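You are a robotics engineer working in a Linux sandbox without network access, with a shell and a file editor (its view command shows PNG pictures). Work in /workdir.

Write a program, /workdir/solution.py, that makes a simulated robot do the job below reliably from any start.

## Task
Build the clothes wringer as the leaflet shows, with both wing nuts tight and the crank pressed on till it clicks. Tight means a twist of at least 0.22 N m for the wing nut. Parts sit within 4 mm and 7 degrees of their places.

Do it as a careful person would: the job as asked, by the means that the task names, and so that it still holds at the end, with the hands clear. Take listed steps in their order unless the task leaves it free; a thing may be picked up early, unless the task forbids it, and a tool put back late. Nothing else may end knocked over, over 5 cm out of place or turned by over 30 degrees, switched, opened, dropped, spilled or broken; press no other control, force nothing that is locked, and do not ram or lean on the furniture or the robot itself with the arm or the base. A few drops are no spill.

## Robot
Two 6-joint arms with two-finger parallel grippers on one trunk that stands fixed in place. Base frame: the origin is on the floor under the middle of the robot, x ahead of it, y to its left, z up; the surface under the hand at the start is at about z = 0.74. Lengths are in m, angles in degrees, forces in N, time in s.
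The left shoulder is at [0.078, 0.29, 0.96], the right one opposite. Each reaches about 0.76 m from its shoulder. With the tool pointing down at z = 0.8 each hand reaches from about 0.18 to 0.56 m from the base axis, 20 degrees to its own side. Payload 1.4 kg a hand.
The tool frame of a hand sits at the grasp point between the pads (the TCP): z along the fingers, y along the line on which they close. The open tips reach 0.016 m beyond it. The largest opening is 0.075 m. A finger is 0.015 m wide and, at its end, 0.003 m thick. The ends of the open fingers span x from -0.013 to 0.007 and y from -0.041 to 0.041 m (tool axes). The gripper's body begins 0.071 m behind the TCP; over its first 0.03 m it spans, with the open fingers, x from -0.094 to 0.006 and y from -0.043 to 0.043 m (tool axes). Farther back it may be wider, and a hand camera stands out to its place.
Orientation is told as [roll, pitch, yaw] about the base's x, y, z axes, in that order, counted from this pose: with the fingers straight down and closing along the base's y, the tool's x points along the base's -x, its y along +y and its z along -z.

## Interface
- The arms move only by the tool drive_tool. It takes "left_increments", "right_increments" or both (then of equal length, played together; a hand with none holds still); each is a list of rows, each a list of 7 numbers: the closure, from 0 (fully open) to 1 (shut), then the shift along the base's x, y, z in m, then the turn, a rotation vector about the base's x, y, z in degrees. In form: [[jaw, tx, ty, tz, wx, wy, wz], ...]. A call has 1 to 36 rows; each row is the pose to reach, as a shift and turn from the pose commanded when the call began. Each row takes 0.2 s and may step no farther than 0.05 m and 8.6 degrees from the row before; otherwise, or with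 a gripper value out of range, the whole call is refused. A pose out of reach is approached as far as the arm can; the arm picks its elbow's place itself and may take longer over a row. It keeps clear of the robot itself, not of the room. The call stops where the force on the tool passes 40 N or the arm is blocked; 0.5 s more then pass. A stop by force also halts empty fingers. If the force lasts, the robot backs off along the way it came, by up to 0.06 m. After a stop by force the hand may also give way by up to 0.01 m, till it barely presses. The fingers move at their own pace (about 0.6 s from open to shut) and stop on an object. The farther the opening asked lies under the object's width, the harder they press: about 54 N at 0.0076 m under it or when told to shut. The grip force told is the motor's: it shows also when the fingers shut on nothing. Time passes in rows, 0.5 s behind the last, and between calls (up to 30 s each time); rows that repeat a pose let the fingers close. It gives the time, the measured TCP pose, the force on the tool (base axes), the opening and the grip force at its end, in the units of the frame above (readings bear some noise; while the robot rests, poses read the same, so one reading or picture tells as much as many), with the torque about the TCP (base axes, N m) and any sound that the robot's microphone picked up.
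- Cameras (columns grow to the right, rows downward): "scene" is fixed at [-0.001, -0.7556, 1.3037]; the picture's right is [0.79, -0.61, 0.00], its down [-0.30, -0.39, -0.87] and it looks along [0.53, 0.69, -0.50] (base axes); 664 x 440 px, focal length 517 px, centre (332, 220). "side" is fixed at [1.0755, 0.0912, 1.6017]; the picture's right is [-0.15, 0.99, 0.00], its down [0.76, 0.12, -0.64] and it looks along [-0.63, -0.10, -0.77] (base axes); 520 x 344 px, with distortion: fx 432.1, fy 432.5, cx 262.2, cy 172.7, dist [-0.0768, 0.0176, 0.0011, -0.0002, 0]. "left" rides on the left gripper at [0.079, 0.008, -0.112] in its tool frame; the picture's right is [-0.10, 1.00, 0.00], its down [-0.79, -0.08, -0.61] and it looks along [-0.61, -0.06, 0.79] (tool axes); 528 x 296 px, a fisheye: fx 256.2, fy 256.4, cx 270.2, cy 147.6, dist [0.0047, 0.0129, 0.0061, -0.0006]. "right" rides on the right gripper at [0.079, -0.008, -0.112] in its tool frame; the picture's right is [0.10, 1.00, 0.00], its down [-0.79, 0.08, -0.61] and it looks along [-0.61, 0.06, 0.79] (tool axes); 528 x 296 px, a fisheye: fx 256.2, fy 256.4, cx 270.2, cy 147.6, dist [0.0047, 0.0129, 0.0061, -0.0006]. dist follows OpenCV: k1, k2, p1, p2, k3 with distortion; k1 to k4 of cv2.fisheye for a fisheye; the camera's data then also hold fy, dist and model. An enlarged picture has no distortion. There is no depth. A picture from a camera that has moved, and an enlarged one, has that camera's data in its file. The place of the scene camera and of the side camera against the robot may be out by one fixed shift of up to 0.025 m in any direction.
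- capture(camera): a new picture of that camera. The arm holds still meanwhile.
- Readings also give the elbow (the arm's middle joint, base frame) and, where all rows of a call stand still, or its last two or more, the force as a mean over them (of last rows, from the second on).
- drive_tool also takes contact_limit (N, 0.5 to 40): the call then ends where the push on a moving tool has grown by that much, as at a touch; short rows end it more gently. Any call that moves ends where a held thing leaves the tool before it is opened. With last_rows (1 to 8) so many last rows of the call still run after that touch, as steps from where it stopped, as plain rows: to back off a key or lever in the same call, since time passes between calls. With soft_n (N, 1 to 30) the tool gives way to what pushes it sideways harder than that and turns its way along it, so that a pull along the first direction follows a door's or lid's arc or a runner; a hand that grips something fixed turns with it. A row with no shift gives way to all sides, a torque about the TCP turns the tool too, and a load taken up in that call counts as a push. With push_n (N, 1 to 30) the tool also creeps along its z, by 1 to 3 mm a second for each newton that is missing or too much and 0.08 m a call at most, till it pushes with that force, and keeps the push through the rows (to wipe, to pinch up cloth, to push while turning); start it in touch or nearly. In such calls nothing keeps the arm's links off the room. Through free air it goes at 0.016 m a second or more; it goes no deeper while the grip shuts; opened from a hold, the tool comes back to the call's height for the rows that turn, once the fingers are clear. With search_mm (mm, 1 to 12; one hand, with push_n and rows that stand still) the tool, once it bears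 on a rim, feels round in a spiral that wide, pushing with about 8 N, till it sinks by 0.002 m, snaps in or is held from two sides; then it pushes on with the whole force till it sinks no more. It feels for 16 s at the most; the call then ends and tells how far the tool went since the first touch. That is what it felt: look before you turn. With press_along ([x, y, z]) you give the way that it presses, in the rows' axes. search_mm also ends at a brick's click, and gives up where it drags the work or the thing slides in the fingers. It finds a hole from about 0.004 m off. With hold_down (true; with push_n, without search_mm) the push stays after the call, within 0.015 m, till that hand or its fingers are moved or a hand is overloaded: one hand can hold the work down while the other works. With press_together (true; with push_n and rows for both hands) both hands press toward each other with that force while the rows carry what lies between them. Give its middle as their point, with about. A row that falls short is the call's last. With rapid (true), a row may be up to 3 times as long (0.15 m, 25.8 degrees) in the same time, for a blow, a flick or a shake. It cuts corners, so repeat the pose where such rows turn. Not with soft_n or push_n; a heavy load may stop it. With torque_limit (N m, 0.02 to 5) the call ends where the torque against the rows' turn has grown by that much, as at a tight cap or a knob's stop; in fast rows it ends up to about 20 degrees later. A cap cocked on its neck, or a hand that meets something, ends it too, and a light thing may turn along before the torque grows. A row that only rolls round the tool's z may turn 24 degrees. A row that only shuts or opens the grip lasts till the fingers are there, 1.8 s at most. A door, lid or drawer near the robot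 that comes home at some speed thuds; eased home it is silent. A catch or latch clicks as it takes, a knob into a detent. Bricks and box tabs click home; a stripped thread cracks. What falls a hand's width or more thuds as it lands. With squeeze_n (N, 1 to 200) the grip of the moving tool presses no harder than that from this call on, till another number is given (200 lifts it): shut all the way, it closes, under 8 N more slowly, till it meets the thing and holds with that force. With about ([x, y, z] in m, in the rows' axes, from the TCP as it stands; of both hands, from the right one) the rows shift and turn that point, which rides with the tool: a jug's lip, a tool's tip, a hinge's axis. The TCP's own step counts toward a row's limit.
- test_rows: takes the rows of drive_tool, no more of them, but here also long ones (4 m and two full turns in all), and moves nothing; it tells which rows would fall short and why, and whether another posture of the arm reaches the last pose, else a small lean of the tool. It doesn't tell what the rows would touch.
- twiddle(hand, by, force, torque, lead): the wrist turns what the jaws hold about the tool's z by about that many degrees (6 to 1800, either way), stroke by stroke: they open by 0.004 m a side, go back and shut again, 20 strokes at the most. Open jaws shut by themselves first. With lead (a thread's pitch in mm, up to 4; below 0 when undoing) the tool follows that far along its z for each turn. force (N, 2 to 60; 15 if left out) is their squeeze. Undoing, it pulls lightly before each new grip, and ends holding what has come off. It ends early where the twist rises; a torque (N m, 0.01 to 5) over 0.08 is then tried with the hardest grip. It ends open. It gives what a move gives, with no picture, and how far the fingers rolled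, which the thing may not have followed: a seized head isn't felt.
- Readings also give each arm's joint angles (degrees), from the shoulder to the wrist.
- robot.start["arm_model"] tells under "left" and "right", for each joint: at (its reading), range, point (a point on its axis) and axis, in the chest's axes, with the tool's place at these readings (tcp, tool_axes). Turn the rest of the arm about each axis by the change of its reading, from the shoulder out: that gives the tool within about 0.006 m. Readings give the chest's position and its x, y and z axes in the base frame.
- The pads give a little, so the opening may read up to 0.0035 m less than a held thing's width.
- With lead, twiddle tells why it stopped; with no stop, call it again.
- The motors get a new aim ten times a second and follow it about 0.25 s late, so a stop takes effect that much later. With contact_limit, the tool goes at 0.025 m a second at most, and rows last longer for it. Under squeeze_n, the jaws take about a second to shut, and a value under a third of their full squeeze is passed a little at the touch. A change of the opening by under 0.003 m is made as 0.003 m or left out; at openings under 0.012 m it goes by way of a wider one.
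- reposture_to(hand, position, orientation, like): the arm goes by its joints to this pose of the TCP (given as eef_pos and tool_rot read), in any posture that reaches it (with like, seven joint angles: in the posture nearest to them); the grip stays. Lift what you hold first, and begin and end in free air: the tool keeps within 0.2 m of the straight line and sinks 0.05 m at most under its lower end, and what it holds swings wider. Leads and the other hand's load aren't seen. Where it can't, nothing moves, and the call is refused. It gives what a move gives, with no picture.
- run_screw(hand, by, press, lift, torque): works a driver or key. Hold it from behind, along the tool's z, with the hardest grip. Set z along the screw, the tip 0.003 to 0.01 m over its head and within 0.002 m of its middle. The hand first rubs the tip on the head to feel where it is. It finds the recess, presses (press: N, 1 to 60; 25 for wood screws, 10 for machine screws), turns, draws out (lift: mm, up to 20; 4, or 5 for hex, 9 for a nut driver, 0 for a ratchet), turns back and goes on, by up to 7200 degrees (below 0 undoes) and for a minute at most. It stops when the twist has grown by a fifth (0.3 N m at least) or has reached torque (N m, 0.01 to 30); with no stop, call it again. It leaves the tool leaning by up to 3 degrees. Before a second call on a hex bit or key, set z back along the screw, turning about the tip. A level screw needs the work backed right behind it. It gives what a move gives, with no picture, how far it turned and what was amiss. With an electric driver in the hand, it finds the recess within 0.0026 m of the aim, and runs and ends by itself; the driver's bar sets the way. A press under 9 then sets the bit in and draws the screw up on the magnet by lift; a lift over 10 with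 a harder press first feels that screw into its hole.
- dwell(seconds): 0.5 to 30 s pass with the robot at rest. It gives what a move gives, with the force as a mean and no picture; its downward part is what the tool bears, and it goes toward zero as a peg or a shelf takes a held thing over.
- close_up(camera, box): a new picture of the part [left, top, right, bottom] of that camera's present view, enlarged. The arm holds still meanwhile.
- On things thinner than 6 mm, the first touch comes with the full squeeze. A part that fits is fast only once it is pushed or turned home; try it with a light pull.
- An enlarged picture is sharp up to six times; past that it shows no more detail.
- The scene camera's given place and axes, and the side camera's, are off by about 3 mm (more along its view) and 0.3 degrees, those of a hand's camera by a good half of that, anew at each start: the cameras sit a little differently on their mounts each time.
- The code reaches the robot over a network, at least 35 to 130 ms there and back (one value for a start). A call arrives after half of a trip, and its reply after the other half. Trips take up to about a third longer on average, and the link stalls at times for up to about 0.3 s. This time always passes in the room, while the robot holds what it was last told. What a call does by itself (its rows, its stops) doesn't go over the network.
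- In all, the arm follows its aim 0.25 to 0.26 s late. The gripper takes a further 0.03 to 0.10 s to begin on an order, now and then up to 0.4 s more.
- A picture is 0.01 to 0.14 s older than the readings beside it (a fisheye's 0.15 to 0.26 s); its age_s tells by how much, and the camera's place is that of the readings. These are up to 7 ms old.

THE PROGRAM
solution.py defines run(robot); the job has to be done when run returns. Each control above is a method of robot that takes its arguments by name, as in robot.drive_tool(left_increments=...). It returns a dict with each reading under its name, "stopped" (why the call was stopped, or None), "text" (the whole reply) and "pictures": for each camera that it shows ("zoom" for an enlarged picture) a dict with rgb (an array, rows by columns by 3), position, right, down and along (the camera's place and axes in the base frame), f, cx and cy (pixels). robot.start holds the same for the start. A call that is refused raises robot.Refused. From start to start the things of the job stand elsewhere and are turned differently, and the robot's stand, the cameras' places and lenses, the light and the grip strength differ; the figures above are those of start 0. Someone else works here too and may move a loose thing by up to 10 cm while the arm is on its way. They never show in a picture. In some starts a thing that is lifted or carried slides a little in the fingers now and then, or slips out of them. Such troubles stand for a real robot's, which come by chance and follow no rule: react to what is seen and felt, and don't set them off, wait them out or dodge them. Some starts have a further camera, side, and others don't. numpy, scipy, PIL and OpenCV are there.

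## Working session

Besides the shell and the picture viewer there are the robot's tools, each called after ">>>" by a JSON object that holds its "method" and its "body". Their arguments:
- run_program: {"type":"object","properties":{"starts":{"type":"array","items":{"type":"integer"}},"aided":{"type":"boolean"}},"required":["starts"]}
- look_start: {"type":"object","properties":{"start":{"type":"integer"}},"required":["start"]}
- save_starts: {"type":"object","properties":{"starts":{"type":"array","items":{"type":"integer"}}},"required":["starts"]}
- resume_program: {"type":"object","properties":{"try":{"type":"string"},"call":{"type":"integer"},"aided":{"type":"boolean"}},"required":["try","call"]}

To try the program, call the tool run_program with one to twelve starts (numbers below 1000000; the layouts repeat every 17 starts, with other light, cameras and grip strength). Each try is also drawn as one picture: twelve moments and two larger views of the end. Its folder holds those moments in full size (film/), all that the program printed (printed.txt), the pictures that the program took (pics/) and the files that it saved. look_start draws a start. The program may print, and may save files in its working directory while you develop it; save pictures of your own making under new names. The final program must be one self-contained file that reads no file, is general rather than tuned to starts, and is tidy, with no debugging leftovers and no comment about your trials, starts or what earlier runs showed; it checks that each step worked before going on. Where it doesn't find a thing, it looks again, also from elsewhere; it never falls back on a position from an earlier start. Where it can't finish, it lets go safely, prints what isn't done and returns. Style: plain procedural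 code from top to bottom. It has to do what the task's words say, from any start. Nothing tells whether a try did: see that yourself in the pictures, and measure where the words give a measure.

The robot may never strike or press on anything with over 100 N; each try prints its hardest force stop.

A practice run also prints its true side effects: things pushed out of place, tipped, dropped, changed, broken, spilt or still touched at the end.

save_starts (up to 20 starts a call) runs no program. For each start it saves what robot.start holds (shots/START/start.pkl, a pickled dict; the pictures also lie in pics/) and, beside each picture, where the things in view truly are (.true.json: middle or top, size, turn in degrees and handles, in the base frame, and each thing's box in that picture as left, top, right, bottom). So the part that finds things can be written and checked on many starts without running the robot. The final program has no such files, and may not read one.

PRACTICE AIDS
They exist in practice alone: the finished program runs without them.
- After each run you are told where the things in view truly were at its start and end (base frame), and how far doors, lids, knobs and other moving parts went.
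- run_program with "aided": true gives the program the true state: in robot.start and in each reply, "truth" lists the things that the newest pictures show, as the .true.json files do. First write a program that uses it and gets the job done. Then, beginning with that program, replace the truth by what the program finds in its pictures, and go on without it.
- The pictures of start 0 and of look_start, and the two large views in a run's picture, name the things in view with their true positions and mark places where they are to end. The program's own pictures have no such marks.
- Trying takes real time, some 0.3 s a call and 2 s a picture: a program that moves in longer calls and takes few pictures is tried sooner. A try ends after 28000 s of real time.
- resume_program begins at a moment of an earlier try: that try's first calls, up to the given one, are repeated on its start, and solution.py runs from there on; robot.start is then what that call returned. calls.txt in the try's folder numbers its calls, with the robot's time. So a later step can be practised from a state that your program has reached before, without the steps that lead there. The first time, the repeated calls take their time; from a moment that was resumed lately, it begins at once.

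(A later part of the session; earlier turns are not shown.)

```bash
cd /workdir; cat src/40_arms.py src/50_motion.py
```

```text
# ---------------------------------------------------------------- the arms and what is known of the cell

cell = SimpleNamespace()

OPENING = 0.075
TOOL_DOWN = np.diag([-1.0, 1.0, -1.0])
LINKS = ((0, 0, 0), (0.02, 0, 0), (0, 0, 0.264), (0, 0, 0.2524), (0, 0, 0.0738), (0, 0, 0.1665))
AXES = (Z, Y, Y, Y, -X, Z)
TCP_ASIDE = 0.044
JOINT_LOW = np.array([-120, -85, 4, -74, -82, -118])
JOINT_HIGH = np.array([120, 115, 158, 101, 82, 118])
LAG = np.array([0.28, 0.75, 0.45, 0.25, 0.48, 0.38])
PLAY = 0.15
STIFFNESS = np.radians([80, 80, 80, 10, 10, 10])
HAND_WEIGHT = 0.4
MIDDLING = np.array([0, 25, 80, 45, 0, 0])


def link_poses(arm, joints):
    """The poses of the arm's foot and its six links, for one posture or many; the last is the tool's."""
    poses = [pose(arm.foot + 0 * joints[..., :3])]
    for link, axis, angle in zip(LINKS, AXES, joints.T):
        poses.append(poses[-1] @ pose(link, rot(axis, angle)))
    return poses[:-1] + [poses[-1] @ pose(TCP_ASIDE * X)]


def tool_at(arm, joints):
    return link_poses(arm, joints)[-1]


def joints_for(arm, tools):
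    """The joint angles for one or many tool poses; out of reach, the elbow's angle is negative."""
    x, z = tools[..., :3, 0], tools[..., :3, 2]
    centre = tools[..., :3, 3] - TCP_ASIDE * x - LINKS[5][2] * z - arm.foot
    heading = np.arctan2(centre[..., 1], centre[..., 0])
    out = np.stack([np.cos(heading), np.sin(heading), 0 * heading], -1)
    swing = np.arcsin((z * np.cross(Z, out)).sum(-1).clip(-1, 1))
    pitch = np.arctan2((z * out).sum(-1), z[..., 2]) % (2 * np.pi)
    reach = (centre * out).sum(-1) - LINKS[1][0] - LINKS[4][2] * np.sin(pitch)
    height = centre[..., 2] - LINKS[4][2] * np.cos(pitch)
    upper, fore = LINKS[2][2], LINKS[3][2]
    bend = (reach ** 2 + height ** 2 - upper ** 2 - fore ** 2) / (2 * upper * fore)
    elbow = np.where(bend < 1, np.arccos(bend.clip(-1, 1)), 1 - bend)
    shoulder = np.arctan2(reach, height) - np.arctan2(fore * np.sin(elbow), upper + fore * np.cos(elbow))
    unrolled = np.cos(pitch)[..., None] * out - np.sin(pitch)[..., None] * Z
    roll = np.arctan2((x * np.cross(z, unrolled)).sum(-1), (x * unrolled).sum(-1))
    return np.degrees(np.stack([heading, shoulder, elbow, pitch - shoulder - elbow, swing, roll], -1))


def leeway(joints):
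    """Degrees to the nearest joint limit; near a stretched elbow they count less."""
    room = np.minimum(joints - JOINT_LOW, JOINT_HIGH - joints)
    return np.minimum(room.min(-1), (joints[..., 2] - 14) / 2)


def tool_pose(position, tilt=0, yaw=0, roll=0):
    """A tool pose that points down, rolled about itself, tilted away from the robot and then turned."""
    return pose(position, rot(Z, yaw) @ rot(Y, -tilt) @ rot(Z, roll) @ TOOL_DOWN)


def take_readings(reply):
    cell.sounds += reply['text'].partition('heard:')[2].partition('\n')[0]
    for arm in cell.arms:
        angles = Rotation.from_euler('xyz', reply[arm.name + '_tool_rot'], degrees=True)
        arm.reading = pose(reply[arm.name + '_eef_pos'], angles.as_matrix() @ TOOL_DOWN)
        arm.joints = joints_for(arm, arm.reading)
        arm.width = reply[arm.name + '_gripper_width']
        arm.force = np.array(reply[arm.name + '_wrist_force'])
        arm.torque = np.array(reply[arm.name + '_torque'])


def other_arm(arm):
    return cell.arms[arm is cell.arms[0]]


# The motors' readings miss the true poses. A Kalman filter learns a small twist of every link of both arms
# from the pictures. It also holds the errors of the frame's pose and of the subject, the part in work.

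ARM_ERRORS = 59
FRAME_ERRORS = slice(2 * ARM_ERRORS, 2 * ARM_ERRORS + 6)
SUBJECT_ERRORS = slice(2 * ARM_ERRORS + 6, 2 * ARM_ERRORS + 12)
LOCAL_DOUBT = np.r_[[1.2 * MM] * 3, [np.radians(0.25)] * 3]


def arm_doubts():
    """The sizes expected of the links' twists, of the joints' sag and play and of what these leave unexplained."""
    twists = [np.r_[[2 * MM] * 3, np.radians((0.5 if link < 4 else 1.5) + 1.5 * np.abs(axis))]
              for link, axis in enumerate((0 * Z, *AXES))]
    return np.r_[np.concatenate(twists), np.radians([0.2, 0.2, 0.5, 0.5, 0.5] + [PLAY] * 6), LOCAL_DOUBT]


def carried(place, point):
    """Turns a twist in the axes of a pose into the shift of a point and the turn, in base axes."""
    axes = place[..., :3, :3]
    return np.block([[axes, np.cross(axes, (point - place[..., :3, 3])[..., None], axis=-2)], [0 * axes, axes]])


def error_effects(arm, joints, point):
    """How each of the arm's errors shifts a point that rides with the tool, and turns the tool."""
    links = link_poses(arm, joints)
    effects = [carried(link, point) for link in links]
    origins = np.array([link[..., :3, 3] for link in links])
    hinges = np.stack([effect[..., 3:] @ axis for effect, axis in zip(effects[1:], AXES)], -1)
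    masses = ((1.4, origins[2:4].mean(0)), (1.0, origins[3:5].mean(0)), (1.2, origins[5:].mean(0)))
    for joint in range(1, 6):
        load = sum(mass * np.cross(centre - origins[joint + 1], -9.8 * Z) for mass, centre in masses[min(joint - 1, 2):])
        effects.append(hinges[..., [joint]] * (load * hinges[..., 3:, joint]).sum(-1)[..., None, None])
    return np.concatenate(effects + [hinges * arm.play, carried(pose(origins[6]), point)], -1)


def true_pose(arm, reading=None):
    reading = arm.reading if reading is None else reading
    error = error_effects(arm, joints_for(arm, reading), reading[..., :3, 3]) @ cell.errors[arm.errors]
    return moved(reading, error[..., :3], np.degrees(error[..., 3:]))


def reading_for(arm, true):
    reading = true
    for _ in range(4):
        reading = moved(reading, *difference(true, true_pose(arm, reading)))
    return reading


def postures_for(arm, trues):
    """The joint angles for many true poses, roughly: the arm's errors are taken for mere offsets of its joints."""
    return joints_for(arm, trues) + MIDDLING - joints_for(arm, true_pose(arm, tool_at(arm, MIDDLING)))


def age_errors():
    """The unexplained part of an arm's error fades as the arm leaves the posture where it was seen."""
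    for arm in cell.arms:
        kept = np.exp(-np.linalg.norm(arm.joints - arm.seen_joints) / 100 - 0.02)
        local = np.arange(arm.errors.stop - 6, arm.errors.stop)
        cell.errors[local] *= kept
        cell.doubt[local] *= kept
        cell.doubt[:, local] *= kept
        cell.doubt[local, local] += (1 - kept ** 2) * LOCAL_DOUBT ** 2
        arm.seen_joints = arm.joints


def set_doubt(errors, spread):
    cell.doubt[errors] = cell.doubt[:, errors] = 0
    cell.doubt[errors, errors] = spread


def make_thing(kind, place, holder=None):
    """A part's pose is kept relative to its holder: an arm, the frame, or none for a loose part.

    Home is where it last lay, borne the weight (N) with which it hangs on a hand.
    """
    return SimpleNamespace(kind=kind, model=FRAME if kind == 'frame' else MODELS[kind], pose=place, holder=holder,
                           home=place, borne=0.0, spins=np.zeros(len(COILS)))


def place_of(thing):
    if thing.holder is None:
        return thing.pose
    return (cell.frame.pose if thing.holder is cell.frame else true_pose(thing.holder)) @ thing.pose


def hand_over(thing, holder):
    """Keeps the thing where it is, but relative to another holder."""
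    place = place_of(thing)
    thing.pose, thing.holder = np.eye(4), holder
    thing.pose = inverse(place_of(thing)) @ place


def held_by(holder):
    return [thing for thing in cell.things if thing.holder is holder]


def bodies_of(things):
    return [(thing.model, place_of(thing)) for thing in things]


def gripper(width):
    return [(FINGERS[side], pose(side * width / 2 * Y)) for side in (1, -1)] + [(HAND, np.eye(4)), (CAMERA, np.eye(4))]


def arm_bodies(arm, tool=None, width=None):
    """The gripper, the wrist and the forearm, as they are or as they would be at a true pose."""
    links = link_poses(arm, arm.joints if tool is None else postures_for(arm, tool))
    tool, width = (true_pose(arm), arm.width) if tool is None else (tool, width)
    return [(model, tool @ offset) for model, offset in gripper(width)] + [(WRIST, links[4]), (FOREARM, links[3])]


def set_up(robot):
    cell.robot, cell.mishaps = robot, (RuntimeError, ValueError, IndexError, robot.Refused)
    cell.arms = [SimpleNamespace(name=name, side=side, foot=np.array([0.06, 0.3 * side, 0]) + robot.start['chest position'],
                                 errors=slice(number * ARM_ERRORS, (number + 1) * ARM_ERRORS), sag=np.zeros(6),
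                                 play=np.zeros(6), thrusts=[], tried=[])
                 for number, (name, side) in enumerate((('left', 1), ('right', -1)))]
    cell.sounds = ''
    take_readings(robot.start)
    for arm in cell.arms:
        arm.lens = robot.start['pictures'][arm.name]
        arm.mount = inverse(arm.reading) @ make_view(arm.lens).pose
        arm.command = arm.sent = arm.reading
        arm.opening, arm.seen_joints = min(arm.width, OPENING), arm.joints
    cell.doubt = np.diag(np.r_[arm_doubts(), arm_doubts(), np.zeros(12)] ** 2)
    cell.errors = np.zeros(len(cell.doubt))
    cell.frame, cell.subject, cell.things, cell.fixtures = None, None, [], [(STAND, np.eye(4))]
    cell.table, cell.lost = 0.74, {kind: [] for kind in MODELS}


# ---------------------------------------------------------------- moving

def follow_play(arm, commands):
    """Keeps track of the side of its play on which each joint will lie after these commands."""
    motor = arm.joints
    for joints in joints_for(arm, np.array(commands)) - arm.sag:
        step = motor.clip(joints - LAG - 0.1, joints + LAG + 0.1) - motor
        motor, arm.play = motor + step, (arm.play + step / PLAY).clip(-1, 1)


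def yielding(arm, joints, points, force):
    """By how many degrees the soft joints give way, in each of many postures, when a point of the hand pushes with a force."""
    links = link_poses(arm, joints)
    links[6] = links[6] @ pose(-TCP_ASIDE * X)
    torques = [(link[:, :3, :3] @ axis * np.cross(points - link[:, :3, 3], force)).sum(1) for link, axis in zip(links[1:], AXES)]
    return np.transpose(torques) / STIFFNESS


def braced(arm, commands):
    """The commands, changed by as much as the joints give way under the load that the hand bears or is to exert."""
    tools = np.array(commands)
    joints = joints_for(arm, tools)
    loads = [(apply(thing.pose, thing.model.centre), thing.borne * Z) for thing in held_by(arm)]
    loads += [(0 * Z, HAND_WEIGHT * Z)] + arm.thrusts
    joints = joints + sum(yielding(arm, joints, apply(tools, point[None])[:, 0], force) for point, force in loads)
    return list(tool_at(arm, joints.clip(JOINT_LOW - 1, JOINT_HIGH + 1)))


def drive(arm, commands, pace=0.04, **options):
    """Leads the arm through commanded poses, at most pace (m) a row. Returns why it was stopped, if it was."""
    follow_play(arm, commands)
    path, corners = [], braced(arm, commands)
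    for start, end in zip([arm.sent] + corners, corners):
        length, angle = gap(start, end)
        count = int(max(length / pace, angle / min(7.5, 400 * pace))) + 1
        path += [blend(start, end, step / count) for step in range(1, count + 1)]
    while path:
        count = next((n for n, place in enumerate(path) if n == 36 or gap(place, arm.sent)[1] > 95), len(path))
        closure = float(np.clip(1 - arm.opening / OPENING, 0, 1))
        rows = [[closure, *np.concatenate(difference(place, arm.sent)).tolist()] for place in path[:count]]
        reply = cell.robot.drive_tool(**{arm.name + '_increments': rows}, **options)
        take_readings(reply)
        if reply['stopped']:
            for either in cell.arms:
                either.command, either.sent, either.thrusts = either.reading, either.reading, []
            return reply['stopped']
        if 'out of reach' in reply['text']:
            arm.command = tool_at(arm, arm.joints + arm.sag)
            arm.sent = braced(arm, [arm.command])[0]
            return 'a pose was out of reach'
        arm.sent, path = path[count - 1], path[count:]
    arm.command = commands[-1]
    return None


def drive_freely(arm, commands, pace=0.04):
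    stopped = drive(arm, commands, pace)
    if stopped:
        raise RuntimeError(f'the {arm.name} arm was stopped: {stopped}')


def set_jaws(arm, opening, **options):
    arm.opening = min(opening, OPENING)
    drive(arm, [arm.command], **options)


def joint_line(start, end, step=5):
    return np.linspace(start, end, int(np.abs(end - start).max() / step) + 2)[1:]


def leading(arm, postures):
    """Commands that lead each joint by its sag and by the lag that its friction gives, and the joints' last ways."""
    ways = np.zeros(6)
    last, commands = arm.joints, []
    lead = joints_for(arm, arm.command) - arm.joints
    for joints in postures:
        moving = np.abs(joints - last) > 0.15
        ways, last = np.where(moving, np.sign(joints - last), ways), np.where(moving, joints, last)
        commands.append(tool_at(arm, joints + np.where(ways == 0, lead, arm.sag + ways * LAG)))
    return commands, ways


def learn_sag(arm, missed):
    """Takes over most of what the joints missed, but little of a miss so wide that something must have been in the way."""
    arm.sag = arm.sag + 0.7 * missed / max(1, gap(tool_at(arm, arm.joints + missed), arm.reading)[0] / 0.008, np.abs(missed).max() / 5)


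def limit_sag(arm):
    """A large sag only holds for the posture in which it was learnt."""
    arm.sag = arm.sag / max(1, np.abs(arm.sag).max())


def follow(arm, postures, pace=0.04):
    """Moves through joint postures in free air."""
    commands, ways = leading(arm, postures)
    drive_freely(arm, commands + commands[-1:], pace)
    if gap(arm.reading, tool_at(arm, postures[-1]))[0] > 0.02:
        relax(arm)
        raise RuntimeError(f'the {arm.name} arm fell short of its goal')
    learn_sag(arm, np.abs(ways) * (postures[-1] - arm.joints))


def glide(arm, *targets, pace=0.02):
    """Moves the tool along straight lines through true poses."""
    start, postures = arm.reading, []
    for target in targets:
        end = reading_for(arm, target)
        length, angle = gap(start, end)
        count = int(max(length / pace, angle / 6)) + 1
        postures += [joints_for(arm, blend(start, end, step / count)) for step in range(1, count + 1)]
        start = end
    follow(arm, postures, 1.5 * pace)


def work(arm, targets, pace=0.04, **options):
    """Moves the tool through true poses while it is in touch with something. Returns why it was stopped, if it was."""
    return drive(arm, leading(arm, [joints_for(arm, reading_for(arm, target)) for target in targets])[0], pace, **options)


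def relax(arm):
    """Takes the push off the tool where it stands."""
    arm.thrusts = []
    limit_sag(arm)
    drive(arm, [tool_at(arm, (arm.joints + arm.sag).clip(JOINT_LOW, JOINT_HIGH))] * 2, 0.01)


def settle(arm, target, way=-Z, run_up=0.014):
    """Brings the tool to a true pose with a slow run-up along the way.

    The joints stick, slip and have play. They only come to rest alike if they always arrive from the same side.
    """
    wanted = reading_for(arm, target)
    run = joints_for(arm, wanted) - joints_for(arm, shifted(wanted, -run_up * way))
    ways = np.where(np.abs(run) > 0.1, np.sign(run), (1, 1, 1, 1, -1, -1))
    play, arm.play = arm.play, ways
    joints = joints_for(arm, reading_for(arm, target))
    arm.play = play
    run = ways * np.maximum(np.abs(run), 2 * PLAY + 0.25)
    aim = joints + arm.sag + ways * LAG
    start = aim - run - 2 * ways * LAG
    drive_freely(arm, [tool_at(arm, posture) for posture in (start, start, *(aim - share * run for share in (0.7, 0.45, 0.25, 0.1, 0, 0)))])
    learn_sag(arm, joints - arm.joints)


def surroundings(arm, but=()):
    """The bodies that the arm must keep clear of."""
    things = [thing for thing in cell.things if thing.holder is not arm and not any(thing is other for other in but)]
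    return bodies_of(things) + cell.fixtures + arm_bodies(other_arm(arm))


def height_of(movers, places):
    """The height of the movers' lowest corner at each place."""
    corners = np.vstack([apply(offset, model.corners) for model, offset in movers])
    return (places[:, 2, :3] @ corners.T).min(1) + places[:, 2, 3]


def room_over_stand(links):
    """The forearm's clearance from the robot's own platform, whose model is drawn a little large."""
    return clearance([(FOREARM, np.eye(4))], links[3], [(STAND, np.eye(4))], 0.02) + 5 * MM


def room_along(arm, postures, width=None):
    """The clearance of the arm, with what it holds, at each of the postures. The robot keeps a wrist well off the other forearm."""
    links = link_poses(arm, np.array(postures))
    tools = true_pose(arm, links[6])
    movers = gripper(arm.width if width is None else width) + [(thing.model, thing.pose) for thing in held_by(arm)]
    obstacles, other = surroundings(arm), arm_bodies(other_arm(arm))
    cap, berth = 0.025, 0.015
    return np.minimum.reduce([clearance(movers, tools, obstacles, cap), height_of(movers, tools) - cell.table - 8 * MM,
                              clearance([(WRIST, np.eye(4))], links[4], obstacles, cap),
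                              clearance([(WRIST, np.eye(4))], links[4], other[5:], cap + berth) - berth,
                              clearance([(FOREARM, np.eye(4))], links[3], other, cap),
                              room_over_stand(links)])


def wind_out(arm, reading):
    """Postures that lead from a pose toward the open space before the robot, each step to where there is most room."""
    steps, run = 0.016 * unit(np.delete(block(*[(-1, 0, 1)] * 3), 13, axis=0)), []
    way = unit((0.27, reading[1, 3] / 2 + 0.1 * arm.side, 1.1) - reading[:3, 3])
    for _ in range(20):
        postures = joints_for(arm, shifted(reading, steps))
        merits = 10 * np.log(room_along(arm, postures).clip(0, 0.02) + 2 * MM) + leeway(postures).clip(None, 3) + 250 * steps @ way
        reading = shifted(reading, steps[merits.argmax()])
        run.append(postures[merits.argmax()])
    return np.array(run)


def ways_off(arm, reading, winding):
    """Runs of postures that lead from a pose into more open space: straight, upward after a step aside, or winding."""
    back = -reading[:3, 2]
    homeward = unit((arm.foot - reading[:3, 3]) * (1, 1, 0))
    shifts = (0.04 * Z, 0.05 * back, 0.1 * Z, 0.07 * (Z + homeward), 0.11 * back, 0.18 * Z, 0.05 * Z - 0.12 * X,
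              0.1 * Z - 0.18 * X, 0.15 * Z + 0.1 * homeward, 0.25 * Z + 0.1 * homeward, 0.12 * Z + 0.2 * homeward)
    paths = [np.outer((0.25, 0.5, 0.75, 1), shift) for shift in shifts]
    paths += [step + np.outer((0, 0.05, 0.1, 0.15), Z) for step in (0.03 * X, -0.03 * X, 0.04 * back)]
    runs = [joints_for(arm, shifted(reading, path)) for path in paths]
    if winding:
        wound = wind_out(arm, reading)
        runs += [wound[:count] for count in (4, 8, 14, 20)]
    return [[]] + [list(run) for run in runs if leeway(run).min() > -3]


def route(arm, goal, worst=150):
    """The joint postures of a short and roomy way to a true pose, or None if all ways are worse than allowed."""
    start, end = arm.joints, joints_for(arm, reading_for(arm, goal))
    if leeway(end) < -4:
        return None
    ends = tool_at(arm, np.array([start, end]))
    tight = room_along(arm, [start, end])
    marks = np.array([(0, 0, 0), (0.05, 0, -0.06), (-0.05, 0.04, -0.06)])

    def lines(corners):
        return np.vstack([joint_line(a, b, 2.0) for a, b in zip(corners, corners[1:])])

    def length(corners):
        return np.abs(np.diff(corners, axis=0)[:, :4]).max(1).sum()

    def narrowness(corners, every=1):
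        """A cost for passing near things, other than by leaving or entering the two ends."""
        if len(corners) == 1:
            return 0.0
        postures = lines(corners)[::-every]
        away = np.linalg.norm(apply(tool_at(arm, postures), marks)[:, None] - apply(ends, marks), axis=3).max(2)
        room = room_along(arm, postures)
        least = room[room < (np.minimum(tight, 0.012) - 2.5 * MM + np.maximum(0.12 * away, 0.3 * away - 0.006)).min(1)].min(initial=0.02)
        return 1 / max(least + 2 * MM, 1e-9) - 1 / 0.022

    outs = [(run, narrowness(run)) for run in ([start] + run for run in ways_off(arm, ends[0], worst > 200))]
    ins = [(run, narrowness(run)) for run in (run[::-1] + [end] for run in ways_off(arm, ends[1], worst > 200))]
    plans = []
    for out, leaving in outs:
        for into, entering in ins:
            middle = (out[-1] + into[0]) / 2
            raised = np.r_[middle[0], -15, 80, 85, middle[4:]]
            for via in ([], [(middle + raised) / 2], [raised]):
                plans.append((length(out + via + into) + leaving + entering + 10 * len(via), out, via, into))
    best, limit = None, length([start, end]) + worst
    for cost, out, via, into in sorted(plans, key=lambda plan: plan[0]):
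        crossing = [out[-1], *via, into[0]]
        if cost < limit and cost + narrowness(crossing, 6) < limit and cost + narrowness(crossing) < limit:
            best, limit = out + via + into, cost + narrowness(crossing)
    return None if best is None else lines(best)


def travel(arm, goal, postures=None):
    """Moves along a route, the slower the less room it has."""
    for worst in (90, 1500):
        postures = route(arm, goal, worst) if postures is None else postures
    if postures is None:
        raise RuntimeError(f'no clear way for the {arm.name} arm')
    limit_sag(arm)
    postures = np.vstack([arm.joints, postures])
    points = tool_at(arm, postures)
    steps = np.array([max(length / 0.035, angle / 6.5) for length, angle in map(gap, points, points[1:])])
    room = minimum_filter1d(room_along(arm, postures), 4)[1:]
    times = np.r_[0, np.cumsum(steps / np.interp(room, (0.003, 0.012, 0.024), (0.16, 0.33, 1)))]
    moments = np.linspace(0, times[-1], int(times[-1]) + 2)[1:]
    follow(arm, np.column_stack([np.interp(moments, times, column) for column in postures.T]), 0.048)


def rest_pose(arm):
    return tool_pose((0.27, 0.42 * arm.side, 1.05), 20, 25 * arm.side)


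def park(arm):
    """Brings the arm to its rest, and before it the other one if that is in the way."""
    if gap(true_pose(arm), rest_pose(arm))[0] > 0.04:
        postures = route(arm, rest_pose(arm), 120)
        postures = route(arm, rest_pose(arm), 300) if postures is None else postures
        if postures is None and gap(true_pose(other_arm(arm)), rest_pose(other_arm(arm)))[0] > 0.04:
            travel(other_arm(arm), rest_pose(other_arm(arm)))
        travel(arm, rest_pose(arm), postures)
```

```bash
cd /workdir; cat src/60_sight.py src/65_search.py
```

```text
# ---------------------------------------------------------------- looking with the hands' cameras

GOOD_FIT = 0.42


def eye_of(arm):
    return apply(true_pose(arm), arm.mount[:3, 3])


def in_lens(arm, points, tools=None):
    """Where the hand's fisheye shows points, as the hand stands or at true poses, and how far within its picture that is."""
    local = apply(inverse((true_pose(arm) if tools is None else tools) @ arm.mount), points)
    angles = np.arctan2(np.linalg.norm(local[..., :2], axis=-1), local[..., 2])
    pixels = (arm.lens['cx'], arm.lens['cy']) + arm.lens['f'] * angles[..., None] * unit(local[..., :2])
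    return pixels, np.minimum(pixels, arm.lens['rgb'].shape[1::-1] - pixels).min(-1)


def snap(arm, point, radius):
    """An enlarged picture of what lies within the radius of a point."""
    distance = np.linalg.norm(point - eye_of(arm))
    half = np.clip(arm.lens['f'] * np.arctan2(radius, distance), 25, 145)
    middle = in_lens(arm, point)[0].clip(half, np.array(arm.lens['rgb'].shape[1::-1]) - half)
    box = [int(edge) for edge in (*(middle - half), *(middle + half))]
    view = make_view(cell.robot.close_up(camera=arm.name, box=box)['pictures']['zoom'])
    view.arm, view.reading, view.width, view.other_arm = arm, arm.reading, arm.width, arm_bodies(other_arm(arm))
    age_errors()
    update_view(view)
    return view


def update_view(view):
    tool = true_pose(view.arm, view.reading)
    view.pose = tool @ view.arm.mount
    view.screens = [(model, tool @ offset) for model, offset in gripper(view.width)[:3]] + view.other_arm + [(STAND, np.eye(4))]


def find_fingers(arm):
    """Corrects the camera's place on the hand from where it shows the fingers."""
    view = snap(arm, apply(true_pose(arm), -0.015 * Z), 0.06)
    view.pose, view.screens = arm.mount, [(HAND, np.eye(4))]
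    fit = refine([view], gripper(arm.width)[:2], arm.mount[:3, 3], spread_of(2 * MM, 0.15), (14, 8, 4, 3))
    if fit.score > 0.3:
        arm.mount = inverse(fit.motion) @ arm.mount


def effects_on(thing, pivot):
    """How the filter's errors shift a thing's point and turn the thing."""
    effects = np.zeros((6, len(cell.errors)))
    if cell.frame in (thing, thing.holder):
        effects[:, FRAME_ERRORS] = carried(cell.frame.pose, pivot)
    elif thing.holder is not None:
        effects[:, thing.holder.errors] = error_effects(thing.holder, thing.holder.joints, pivot)
    if thing is cell.subject:
        effects[:, SUBJECT_ERRORS] = carried(place_of(thing) @ pose(thing.model.centre), pivot)
    return effects


def doubt_against_frame(thing, pivot):
    effects = effects_on(thing, pivot) - effects_on(cell.frame, pivot)
    return effects @ cell.doubt @ effects.T


def take_up(thing, shift, degrees):
    """Makes the thing the subject, its pose in doubt by so much along and about the base's axes."""
    cell.subject = thing
    set_doubt(SUBJECT_ERRORS, spread_of(shift, degrees, place_of(thing)[:3, :3].T))


def upset(thing):
    """What the filter's doubt grows by if the frame or the subject has slid on the table or between the pads, or been shifted."""
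    extra, errors = np.zeros_like(cell.doubt), FRAME_ERRORS if thing is cell.frame else SUBJECT_ERRORS
    if thing.holder in cell.arms:
        extra[errors, errors] = spread_of((6 * MM, 0.5 * MM, 6 * MM), (1, 10, 1), thing.pose[:3, :3].T)
    elif thing.holder is None and thing.model.size > 0.1:
        extra[errors, errors] = spread_of((8 * MM, 8 * MM, 0.1 * MM), (0.02, 0.02, 2), thing.pose[:3, :3].T)
    else:
        extra[errors, errors] = spread_of(6 * MM, min(10, 0.3 / thing.model.size))
    return extra


def fit_in(view, thing, doubt):
    """Fits a thing to the view near its expected pose. The evidence weighs the edges met against the surprise.

    A roller's soft outline tells little of how it tips toward the camera, and a few of the frame's rounded edges little of its turn.
    """
    place = place_of(thing)
    screens = bodies_of(other for other in cell.things if other is not thing)
    shown = visible_edges(view, thing.model, place, screens)
    points = apply(place, thing.model.points[shown] if len(shown) else thing.model.centre[None])
    pivot, levers = points.mean(0), np.sqrt(points.var(0).sum() - points.var(0)) + MM
    effects = effects_on(thing, pivot)
    effects[:, view.arm.errors] -= error_effects(view.arm, joints_for(view.arm, view.reading), pivot)
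    expected = effects @ doubt @ effects.T
    fit = register(view, (thing.model, place), pivot, 2 * expected + spread_of(0.7 * MM, 0.3), screens)
    shift, spin = difference(fit.motion @ pose(pivot), pose(pivot))
    sight = view.pose[:3, 3] - pivot
    angles = 0.1 + 0.01 / thing.model.size + np.array([3, 3, 0]) * ('roller' in thing.kind)
    flaws = spread_of(np.linalg.norm(sight) * np.array([0.001, 0.001, 0.003]), angles, facing(unit(sight)))
    flaws[3:, 3:] += np.diag(0.6 * MM / levers) ** 2 * (thing is cell.frame)
    fit.twist, fit.effects, fit.doubt = np.r_[shift, np.radians(spin)], effects, doubt
    fit.weight = np.linalg.solve(np.eye(6) + fit.information @ (flaws + expected), fit.information)
    fit.evidence = fit.count * (fit.score - GOOD_FIT + 0.05 * (thing.kind == 'spring')) - fit.twist @ fit.weight @ fit.twist / 3
    return fit


def learn(view, fit):
    """Updates the filter, and the poses that it looks after, with a fit."""
    linked = fit.doubt @ fit.effects.T
    cell.errors += linked @ fit.weight @ fit.twist
    cell.doubt = fit.doubt - linked @ fit.weight @ linked.T
    cell.doubt = (cell.doubt + cell.doubt.T) / 2
    for body, errors, centre in ((cell.frame, FRAME_ERRORS, 0), (cell.subject, SUBJECT_ERRORS, 1)):
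        if body is not None:
            pivot, twist = pose(centre * body.model.centre), cell.errors[errors]
            body.pose = body.pose @ pivot @ pose(twist[:3], rot(np.degrees(twist[3:]))) @ inverse(pivot)
        cell.errors[errors] = 0
    cell.table = cell.frame.pose[2, 3]
    update_view(view)


def observe(view, thing, least=3, bold=True):
    """Measures the frame or the subject in the view, if bold also where it may have slid. Tells whether it was seen."""
    fit = fit_in(view, thing, cell.doubt)
    usual_score, usual_surprise = (0.47, 40) if thing is cell.frame else (0.62, 20)
    if bold and fit.count > 25 and (fit.score < usual_score or fit.twist @ fit.weight @ fit.twist > usual_surprise):
        bolder = fit_in(view, thing, cell.doubt + upset(thing))
        bolder.evidence -= 6 + 0.06 * bolder.count
        fit = max(fit, bolder, key=lambda fit: fit.evidence)
    if fit.evidence > least:
        learn(view, fit)
    return fit.evidence > least


def directions(leans, bearings):
    """Unit vectors that lean from the vertical by so many degrees, toward each of the bearings."""
    return [rot(Z, bearing) @ rot(Y, lean) @ Z for lean in leans for bearing in bearings]


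def facing(side):
    """A rotation whose z axis points against the side."""
    return Rotation.align_vectors([-side], [Z])[0].as_matrix()


def look_from(arm, points, distance, sides, costs=None, avoid=()):
    """Moves the camera to see one or more points from one of the sides, the cheaper or else the earlier the better.

    The distance may differ from side to side. Tells whether the camera got there.
    """
    points, tools, merits = np.atleast_2d(points), [], []
    eyes = points.mean(0) + np.reshape(distance, (-1, 1)) * sides
    for side, eye, cost in zip(sides, eyes, np.linspace(0, 15, len(sides)) if costs is None else costs):
        for raised in (15, 5):
            tools += list(pose(eye, rot(side, np.arange(0, 360, 20)) @ facing(side) @ rot(X, -raised)))
            merits += [raised / 3 - cost] * 18
    tools = np.array(tools) @ inverse(arm.mount)
    joints = postures_for(arm, tools)
    merits += leeway(joints).clip(None, 12) - np.abs(joints - arm.joints).max(1) / 20 - np.abs(joints[:, 5]) / 15
    movers = gripper(arm.width) + [(thing.model, thing.pose) for thing in held_by(arm)]
    if len(points) > 1:
        masked = screened(movers[:3], arm.mount[:3, 3], apply(inverse(tools), points).reshape(-1, 3), 4 * MM)
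        merits -= 15 * (masked.reshape(len(tools), -1) | (in_lens(arm, points, tools)[1] < 25)).sum(1)
    usable = np.flatnonzero((leeway(joints) > 2) & (height_of(movers, tools) > cell.table + 0.03))
    usable = usable[clearance(movers, tools[usable], surroundings(arm) + list(avoid), 0.025) > 0.02]
    for index in usable[np.argsort(-merits[usable])][:30 + len(sides) // 3]:
        apart = clearance(arm_bodies(arm, tools[index], arm.width), np.eye(4)[None], avoid, 0.025)[0]
        postures = route(arm, tools[index]) if min(apart, room_along(arm, joints[[index]])[0]) > 0.018 else None
        if postures is not None:
            travel(arm, tools[index], postures)
            return True
    return False


def blur_from(eye, point, thing, screens):
    """The 6 x 6 spread that a close picture of a point, taken from the eye, would leave in a thing's pose."""
    view = SimpleNamespace(pose=pose(eye, facing(unit(eye - point))), f=264 / 0.06 * np.linalg.norm(eye - point), cx=264, cy=264,
                           rgb=np.empty((528, 528, 0)), screens=screens)
    place, information = place_of(thing), inverse(spread_of(0.02, 10))
    index = visible_edges(view, thing.model, place, bodies_of(other for other in cell.things if other is not thing), most=150)
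    if len(index):
        points = apply(place, thing.model.points[index])
        slopes = edge_slopes(view, points, edge_pixels(view, points, thing.model.tangents[index] @ place[:3, :3].T)[1], point)
        information += slopes.T @ slopes / 20
    return inverse(information)


# ---------------------------------------------------------------- finding things on the table

UPRIGHT = np.eye(3)
NUT_ON_ITS_SIDE = [rot(X, 90) @ rot(Z, roll) for roll in (19, -19)]
BOARD = 8 * MM
PLANKS = ('bridge', 'feed board')
LARGE_PARTS = ('drip pan', 'grey roller', 'cream roller', 'crank', *PLANKS)
SMALL_PARTS = ('bottom bearing', 'tall bearing', 'pinned bearing', 'spring', 'wing nut')
WHITE = np.log(255 + 25)
TINTS = {'drip pan': (0.55, 0, 0.02), 'grey roller': (0.25, -0.035, 0), 'cream roller': (0.53, 0.02, 0.045),
         'crank': (-0.18, 0.58, 0.11), 'bridge': (0.03, 0.45, 0.09), 'feed board': (0.28, 0.18, 0.31)}


def turned(rotations, first, last, step):
    return [rot(Z, yaw) @ rotation for rotation in rotations for yaw in np.arange(first, last, step)]


def ways_to_lie(kind, toppled=False):
    """The rotations in which a kind of part may be found."""
    if kind == 'spring':
        return turned([UPRIGHT], 0, 360, 90) + turned([rot(X, lean) @ rot(Z, spin) for lean in (90, 58) for spin in (0, 120, 240)], 0, 360, 15)
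    if kind == 'wing nut':
        return turned([UPRIGHT] + toppled * [rot(X, 180)], 0, 180, 12) + turned(NUT_ON_ITS_SIDE + toppled * [rot(X, 120)], 0, 360, 12)
    if kind == 'crank':
        return turned([rot(Y, -90)] + toppled * [rot(Y, 90)], 0, 360, 10)
    if 'bearing' in kind:
        standing = turned([UPRIGHT], 0, 180, 12)
        leaning = [rot(Y, lean) @ rotation for lean in (20, -20) for rotation in standing]
        return standing + leaning + toppled * turned([rot(X, 180), rot(X, 90), rot(Y, 90)], 0, 360, 12)
    if kind == 'parts board':
        return turned([UPRIGHT], -3 - 9 * toppled, 4 + 9 * toppled, 3)
    return turned([UPRIGHT], 0, 360, 4) if toppled else turned([UPRIGHT, rot(Z, 180)][:1 + (kind == 'grey roller')], 82, 99, 4)


def resting(kind, rotation, point, level):
    """The pose of a part that is turned so and rests at that level, its middle over the point."""
    model = FRAME if kind == 'frame' else MODELS[kind]
    middle = rotation @ model.centre
    return pose((point[0] - middle[0], point[1] - middle[1], level - (model.corners @ rotation[2]).min()), rotation)


def masked_responses(view, shrink, known):
    """The edge maps of the view, blank at known bodies; of large ones, on which parts may lie, only at their edges."""
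    maps = responses(view, shrink).copy()
    mask = np.zeros(maps.shape[1:], np.uint8)
    for model, place in list(known) + view.screens:
        if model.size > 0.1:
            pixels = project(view, apply(place, model.points[visible_edges(view, model, place, most=3000)]))
            mask[tuple((pixels[:, ::-1] / shrink).astype(int).T)] = 1
        for corners in model.pieces if model.size <= 0.1 else ():
            points = apply(place, corners)
            if apply(inverse(view.pose), points)[:, 2].min() > 0.02:
                cv2.fillConvexPoly(mask, cv2.convexHull(((project(view, points) + 0.5) / shrink).astype(np.int32)), 1)
    mask = cv2.dilate(mask, np.ones((2 * round(4 / shrink) + 1,) * 2))
    mask[[0, -1]] = mask[:, [0, -1]] = 1
    maps[:, mask > 0] = 0.1
    return maps


def scan(view, maps, shrink, model, place, offsets):
    """The best of the offsets from a pose for the model's edges, as (score, pose)."""
    index = visible_edges(view, model, place, most=120, anywhere=True)
    index = index[np.searchsorted(np.cumsum(model.lengths[index]), np.linspace(0.005, 0.995, 90) * model.lengths[index].sum())]
    points = apply(place, model.points[index])
    normals = edge_pixels(view, points, model.tangents[index] @ place[:3, :3].T)[1]
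    ways = np.round(np.arctan2(normals[:, 1], normals[:, 0]) * 8 / np.pi).astype(int) % 8
    points = apply(inverse(view.pose), points).astype(np.float32)
    for some, kept in ((slice(2, None, 5), len(offsets) // 12 + 1), (slice(None), 1)):
        x, y, z = points[some].T[:, None] + (offsets @ view.pose[:3, :3]).astype(np.float32).T[:, :, None]
        scale = np.float32(view.f / shrink) / np.maximum(z, 0.02)
        rows = (y * scale + (view.cy / shrink + 0.5)).astype(np.int32).clip(0, maps.shape[1] - 1)
        columns = (x * scale + (view.cx / shrink + 0.5)).astype(np.int32).clip(0, maps.shape[2] - 1)
        scores = maps[ways[some], rows, columns].mean(1)
        offsets, best = offsets[np.argsort(-scores)[:kept]], scores.max()
    return best, shifted(place, offsets[0])


def candidates(view, kind, rotations, level, low, high, known=(), count=6):
    """The likeliest poses of a kind of thing whose middle lies between two corners of the table's plane."""
    model = FRAME if kind == 'frame' else MODELS[kind]
    step, tile = (4 * MM, 0.12) if model.size > 0.1 else (1.6 * MM, 0.05)
    depth = np.linalg.norm(np.r_[(np.array(low) + high) / 2, level] - view.pose[:3, 3])
    shrink = int(np.clip(round(0.7 * step * view.f / depth), 1, 6))
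    maps = masked_responses(view, shrink, known)
    steps = np.arange(-tile / 2, tile / 2, step)
    offsets = block(steps, steps, (0,))
    found = []
    for centre in block(*(np.arange(a + tile / 2, b + tile / 2, tile) for a, b in zip(low, high)), (level,)):
        if in_picture(view, project(view, centre), -0.4 * tile * view.f / depth):
            found += [scan(view, maps, shrink, model, resting(kind, rotation, centre, level), offsets) for rotation in rotations]
    chosen = []
    for score, place in sorted(found, key=lambda entry: -entry[0]):
        alike = sum(np.linalg.norm(apply(place, model.centre) - apply(other, model.centre)) < 0.012 for other in chosen)
        if alike < 2 and len(chosen) < count:
            chosen.append(place)
    return chosen


def on_level(view, pixel, level):
    """The point at that height which a pixel shows."""
    ray = view.pose[:3, :3] @ ((pixel[0] - view.cx) / view.f, (pixel[1] - view.cy) / view.f, 1)
    return view.pose[:3, 3] + ray * (level - view.pose[2, 3]) / min(ray[2], -0.05)


def busy_spots(view, known, level):
    """The points at a level around which edges gather that no known body explains, the busiest first."""
    scale = view.f / np.linalg.norm(on_level(view, np.array(view.rgb.shape[1::-1]) / 2, level) - view.pose[:3, 3]) / 2
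    maps = np.array([cv2.GaussianBlur(layer, (0, 0), 7 * MM * scale) for layer in masked_responses(view, 2, known)])
    busy = np.sort(maps, axis=0)[2:6].mean(0)
    rows, columns = np.nonzero((busy > 0.125) & (busy >= cv2.dilate(busy, np.ones((int(0.02 * scale) | 1,) * 2))))
    return [on_level(view, (2 * columns[k], 2 * rows[k]), level) for k in np.argsort(-busy[rows, columns])[:12]]


def holes_seen(view, model, place):
    """Evidence from whether a plank's holes look dark; its straight edges alone could be those of any board."""
    evidence = 0.0
    for hole in model.holes:
        points = apply(place, np.vstack([hole, hole + block((-5, 5), (-5, 5), (0,)) * MM]))
        pixels = project(view, points)
        if in_picture(view, pixels).all() and not screened(view.screens, view.pose[:3, 3], points).any():
            inside, *around = (view.tones[round(row), round(column)].mean() for column, row in pixels)
            evidence += 100 * (np.clip(min(around) - inside, 0, 0.5) - 0.25)
    return evidence


def tones_of(view, kind, place, known):
    """The red, green and blue tones that the view shows at some points of a part."""
    if kind in SMALL_PARTS:
        points = np.array([(corner + corners.mean(0)) / 2 for corners in MODELS[kind].pieces for corner in corners[::len(corners) // 6]])
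    else:
        points = (block((0,), (-25, -35, -45), (-54.5,)) if kind == 'crank' else block((0,), range(-80, 81, 20), (5,))) * MM
    points = apply(place, points)
    pixels = project(view, points)
    pixels = pixels[in_picture(view, pixels) & ~screened(known + view.screens, view.pose[:3, 3], points)]
    return view.tones[tuple(np.round(pixels[:, ::-1]).astype(int).T)]


def tint_seen(view, kind, tones):
    """Evidence from a part's colour. The nuts are yellower than the wood around them, the bearings redder.

    Of a large part it is known how much lighter than the picture it is, and how much redder and yellower than grey.
    """
    if kind == 'wing nut':
        return 50 * (np.clip(np.quantile(tones @ (-0.8, 1.8, -1), 0.7), 0.1, 0.6) - 0.35)
    if 'bearing' in kind:
        return 80 * (np.clip(np.median(tones @ (1, -1, 0)), 0.1, 0.35) - 0.3)
    if kind not in TINTS:
        return 0.0
    lighter, redder, yellower = TINTS[kind]
    expected = np.median(view.tones[::8, ::8, 1]) + lighter + np.array([redder, 0, -yellower])
    red, green, blue = np.median(tones, axis=0) - expected.clip(None, WHITE)
    weights = (50, 90, 150) if kind in ('crank', 'bridge') else (160 if 'roller' in kind else 100, 250, 250)
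    return max(30 - np.linalg.norm(np.array([green, red - green, green - blue]) * weights), -60)


def led_by(view, views):
    return [view] + [other for other in views if other is not view]


def weigh(views, kind, place, known, in_line=True):
    """Fits a supposed part to the views, one after the other, and sums up the evidence for it.

    In line means that the pose already matches the first view.
    """
    model = MODELS[kind]
    spread = spread_of(5 * MM, (6, 6, 8)) if model.size < 0.1 else spread_of((8 * MM, 8 * MM, 2 * MM), (0.5, 0.5, 2))
    find = SimpleNamespace(kind=kind, evidence=0.0, score=0.0, sightings=0, reds=[])
    for view in views:
        slack, pivot = spread + spread_of(1.5 * MM, 0.5), apply(place, model.centre)
        if in_line and view is views[0]:
            fit = refine([view], [(model, place)], pivot, slack, (8, 6, 4, 3), known)
        else:
            fit = register(view, (model, place), pivot, slack + spread_of(model.size / 60, 0), known, tries=2)
        if fit.count > 12:
            find.evidence += fit.count * (fit.score - 0.4) + holes_seen(view, model, fit.motion @ place)
            tones = tones_of(view, kind, fit.motion @ place, known)
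            if len(tones) > (8 if kind == 'wing nut' or 'bearing' in kind else 0):
                find.evidence += tint_seen(view, kind, tones)
                find.reds.append(np.median(tones[:, 0]))
            if fit.score > GOOD_FIT:
                place, spread = fit.motion @ place, inverse(inverse(slack) + fit.information)
                find.score, find.sightings = max(find.score, fit.score), find.sightings + 1
        if not find.sightings:
            break
    find.place, find.middle = place, apply(place, model.centre)
    return find


def lacking(kind):
    return 1 + (kind in SMALL_PARTS or kind == 'feed board') - sum(thing.kind == kind for thing in cell.things)


def overlap(first, second):
    """Whether one of two bodies has matter deep within the other's bounds."""
    for (model, place), (other, other_place) in ((first, second), (second, first)):
        cores = apply(inverse(other_place) @ place, 0.7 * model.outline + 0.3 * model.centre)
        if (distances(other, cores, 0.0) < -1.5 * MM).mean() > 0.02 or np.linalg.norm(cores.mean(0) - other.centre) < 0.012:
            return True
    return False


def times_lost(kind, point):
    return sum(np.linalg.norm(point - middle) < 0.02 for middle in cell.lost[kind])


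def accept(finds):
    """Takes the best find at each place for true, as far as such parts are lacking. Places that have misled need more evidence."""
    taken = parts_known() + cell.fixtures
    for find in sorted(finds, key=lambda find: -find.evidence):
        body = MODELS[find.kind], find.place
        evidence, score = (12, 0.52) if find.kind in SMALL_PARTS else (50, 0.58 if 'roller' in find.kind else 0.62)
        evidence += 15 * max(0, times_lost(find.kind, find.middle) - 1)
        real = find.kind not in SMALL_PARTS or find.reds and apply(find.place, body[0].corners)[:, 2].min() > cell.table - 8 * MM
        if find.evidence > evidence and find.score > score and real and not any(overlap(body, other) for other in taken):
            taken.append(body)
            if lacking(find.kind):
                cell.things.append(make_thing(find.kind, find.place))


def with_rollers_paired(finds):
    """The rollers differ in little but their lightness, so of the finds of both only the best pair is kept."""
    greys, creams = ([find for find in finds if find.kind == kind and find.score > 0.58 and find.reds]
                     for kind in ('grey roller', 'cream roller'))
    pairs = [[grey, cream] for grey in greys for cream in creams
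             if np.linalg.norm(grey.middle - cream.middle) > 0.04 and np.mean(cream.reds) > np.mean(grey.reds) - 0.02]
    best = max(pairs, key=lambda pair: sum(max(find.evidence, 0) for find in pair), default=greys + creams)
    return best + [find for find in finds if 'roller' not in find.kind]


def parts_known(but=None):
    return bodies_of(thing for thing in cell.things if thing.kind != 'parts board' and thing is not but)


def find_large_parts(areas, kinds, reach, toppled=False):
    """Looks within reach of the middles of some areas, a list of (middle, views).

    The planks come last: when other parts are known, their straight edges mislead less.
    """
    for some in ([kind for kind in kinds if kind not in PLANKS], [kind for kind in kinds if kind in PLANKS]):
        known, finds = parts_known(), []
        for kind in filter(lacking, some):
            level = cell.table + BOARD * (0 if kind == 'parts board' else 1 + (kind in PLANKS))
            for middle, views in areas:
                finds += [weigh(led_by(view, views), kind, place, known)
                          for view in views for place in candidates(view, kind, ways_to_lie(kind, toppled), level,
                                                                    middle[:2] - reach, middle[:2] + reach, known)]
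        accept(with_rollers_paired(finds))


def find_small_parts(views, kinds, toppled=False):
    known, finds = parts_known(), []
    steps = np.arange(-15, 16, 1.5) * MM
    for view in views:
        maps = masked_responses(view, 3, known)
        for spot in busy_spots(view, known, cell.table + 0.02) if any(map(lacking, kinds)) else ():
            if any(find.score > 0.62 and find.sightings > 1 and np.linalg.norm(find.middle - spot) < 0.02 for find in finds):
                continue
            for kind in filter(lacking, kinds):
                scans = [scan(view, maps, 3, MODELS[kind], resting(kind, rotation, spot, cell.table + 0.006), block(steps, steps, (0,)))
                         for rotation in ways_to_lie(kind, toppled)]
                finds += [weigh(led_by(view, views), kind, place, known)
                          for score, place in sorted(scans, key=lambda entry: -entry[0])[:3] if score > (0.24 if kind == 'spring' else 0.3)]
    accept(finds)
```

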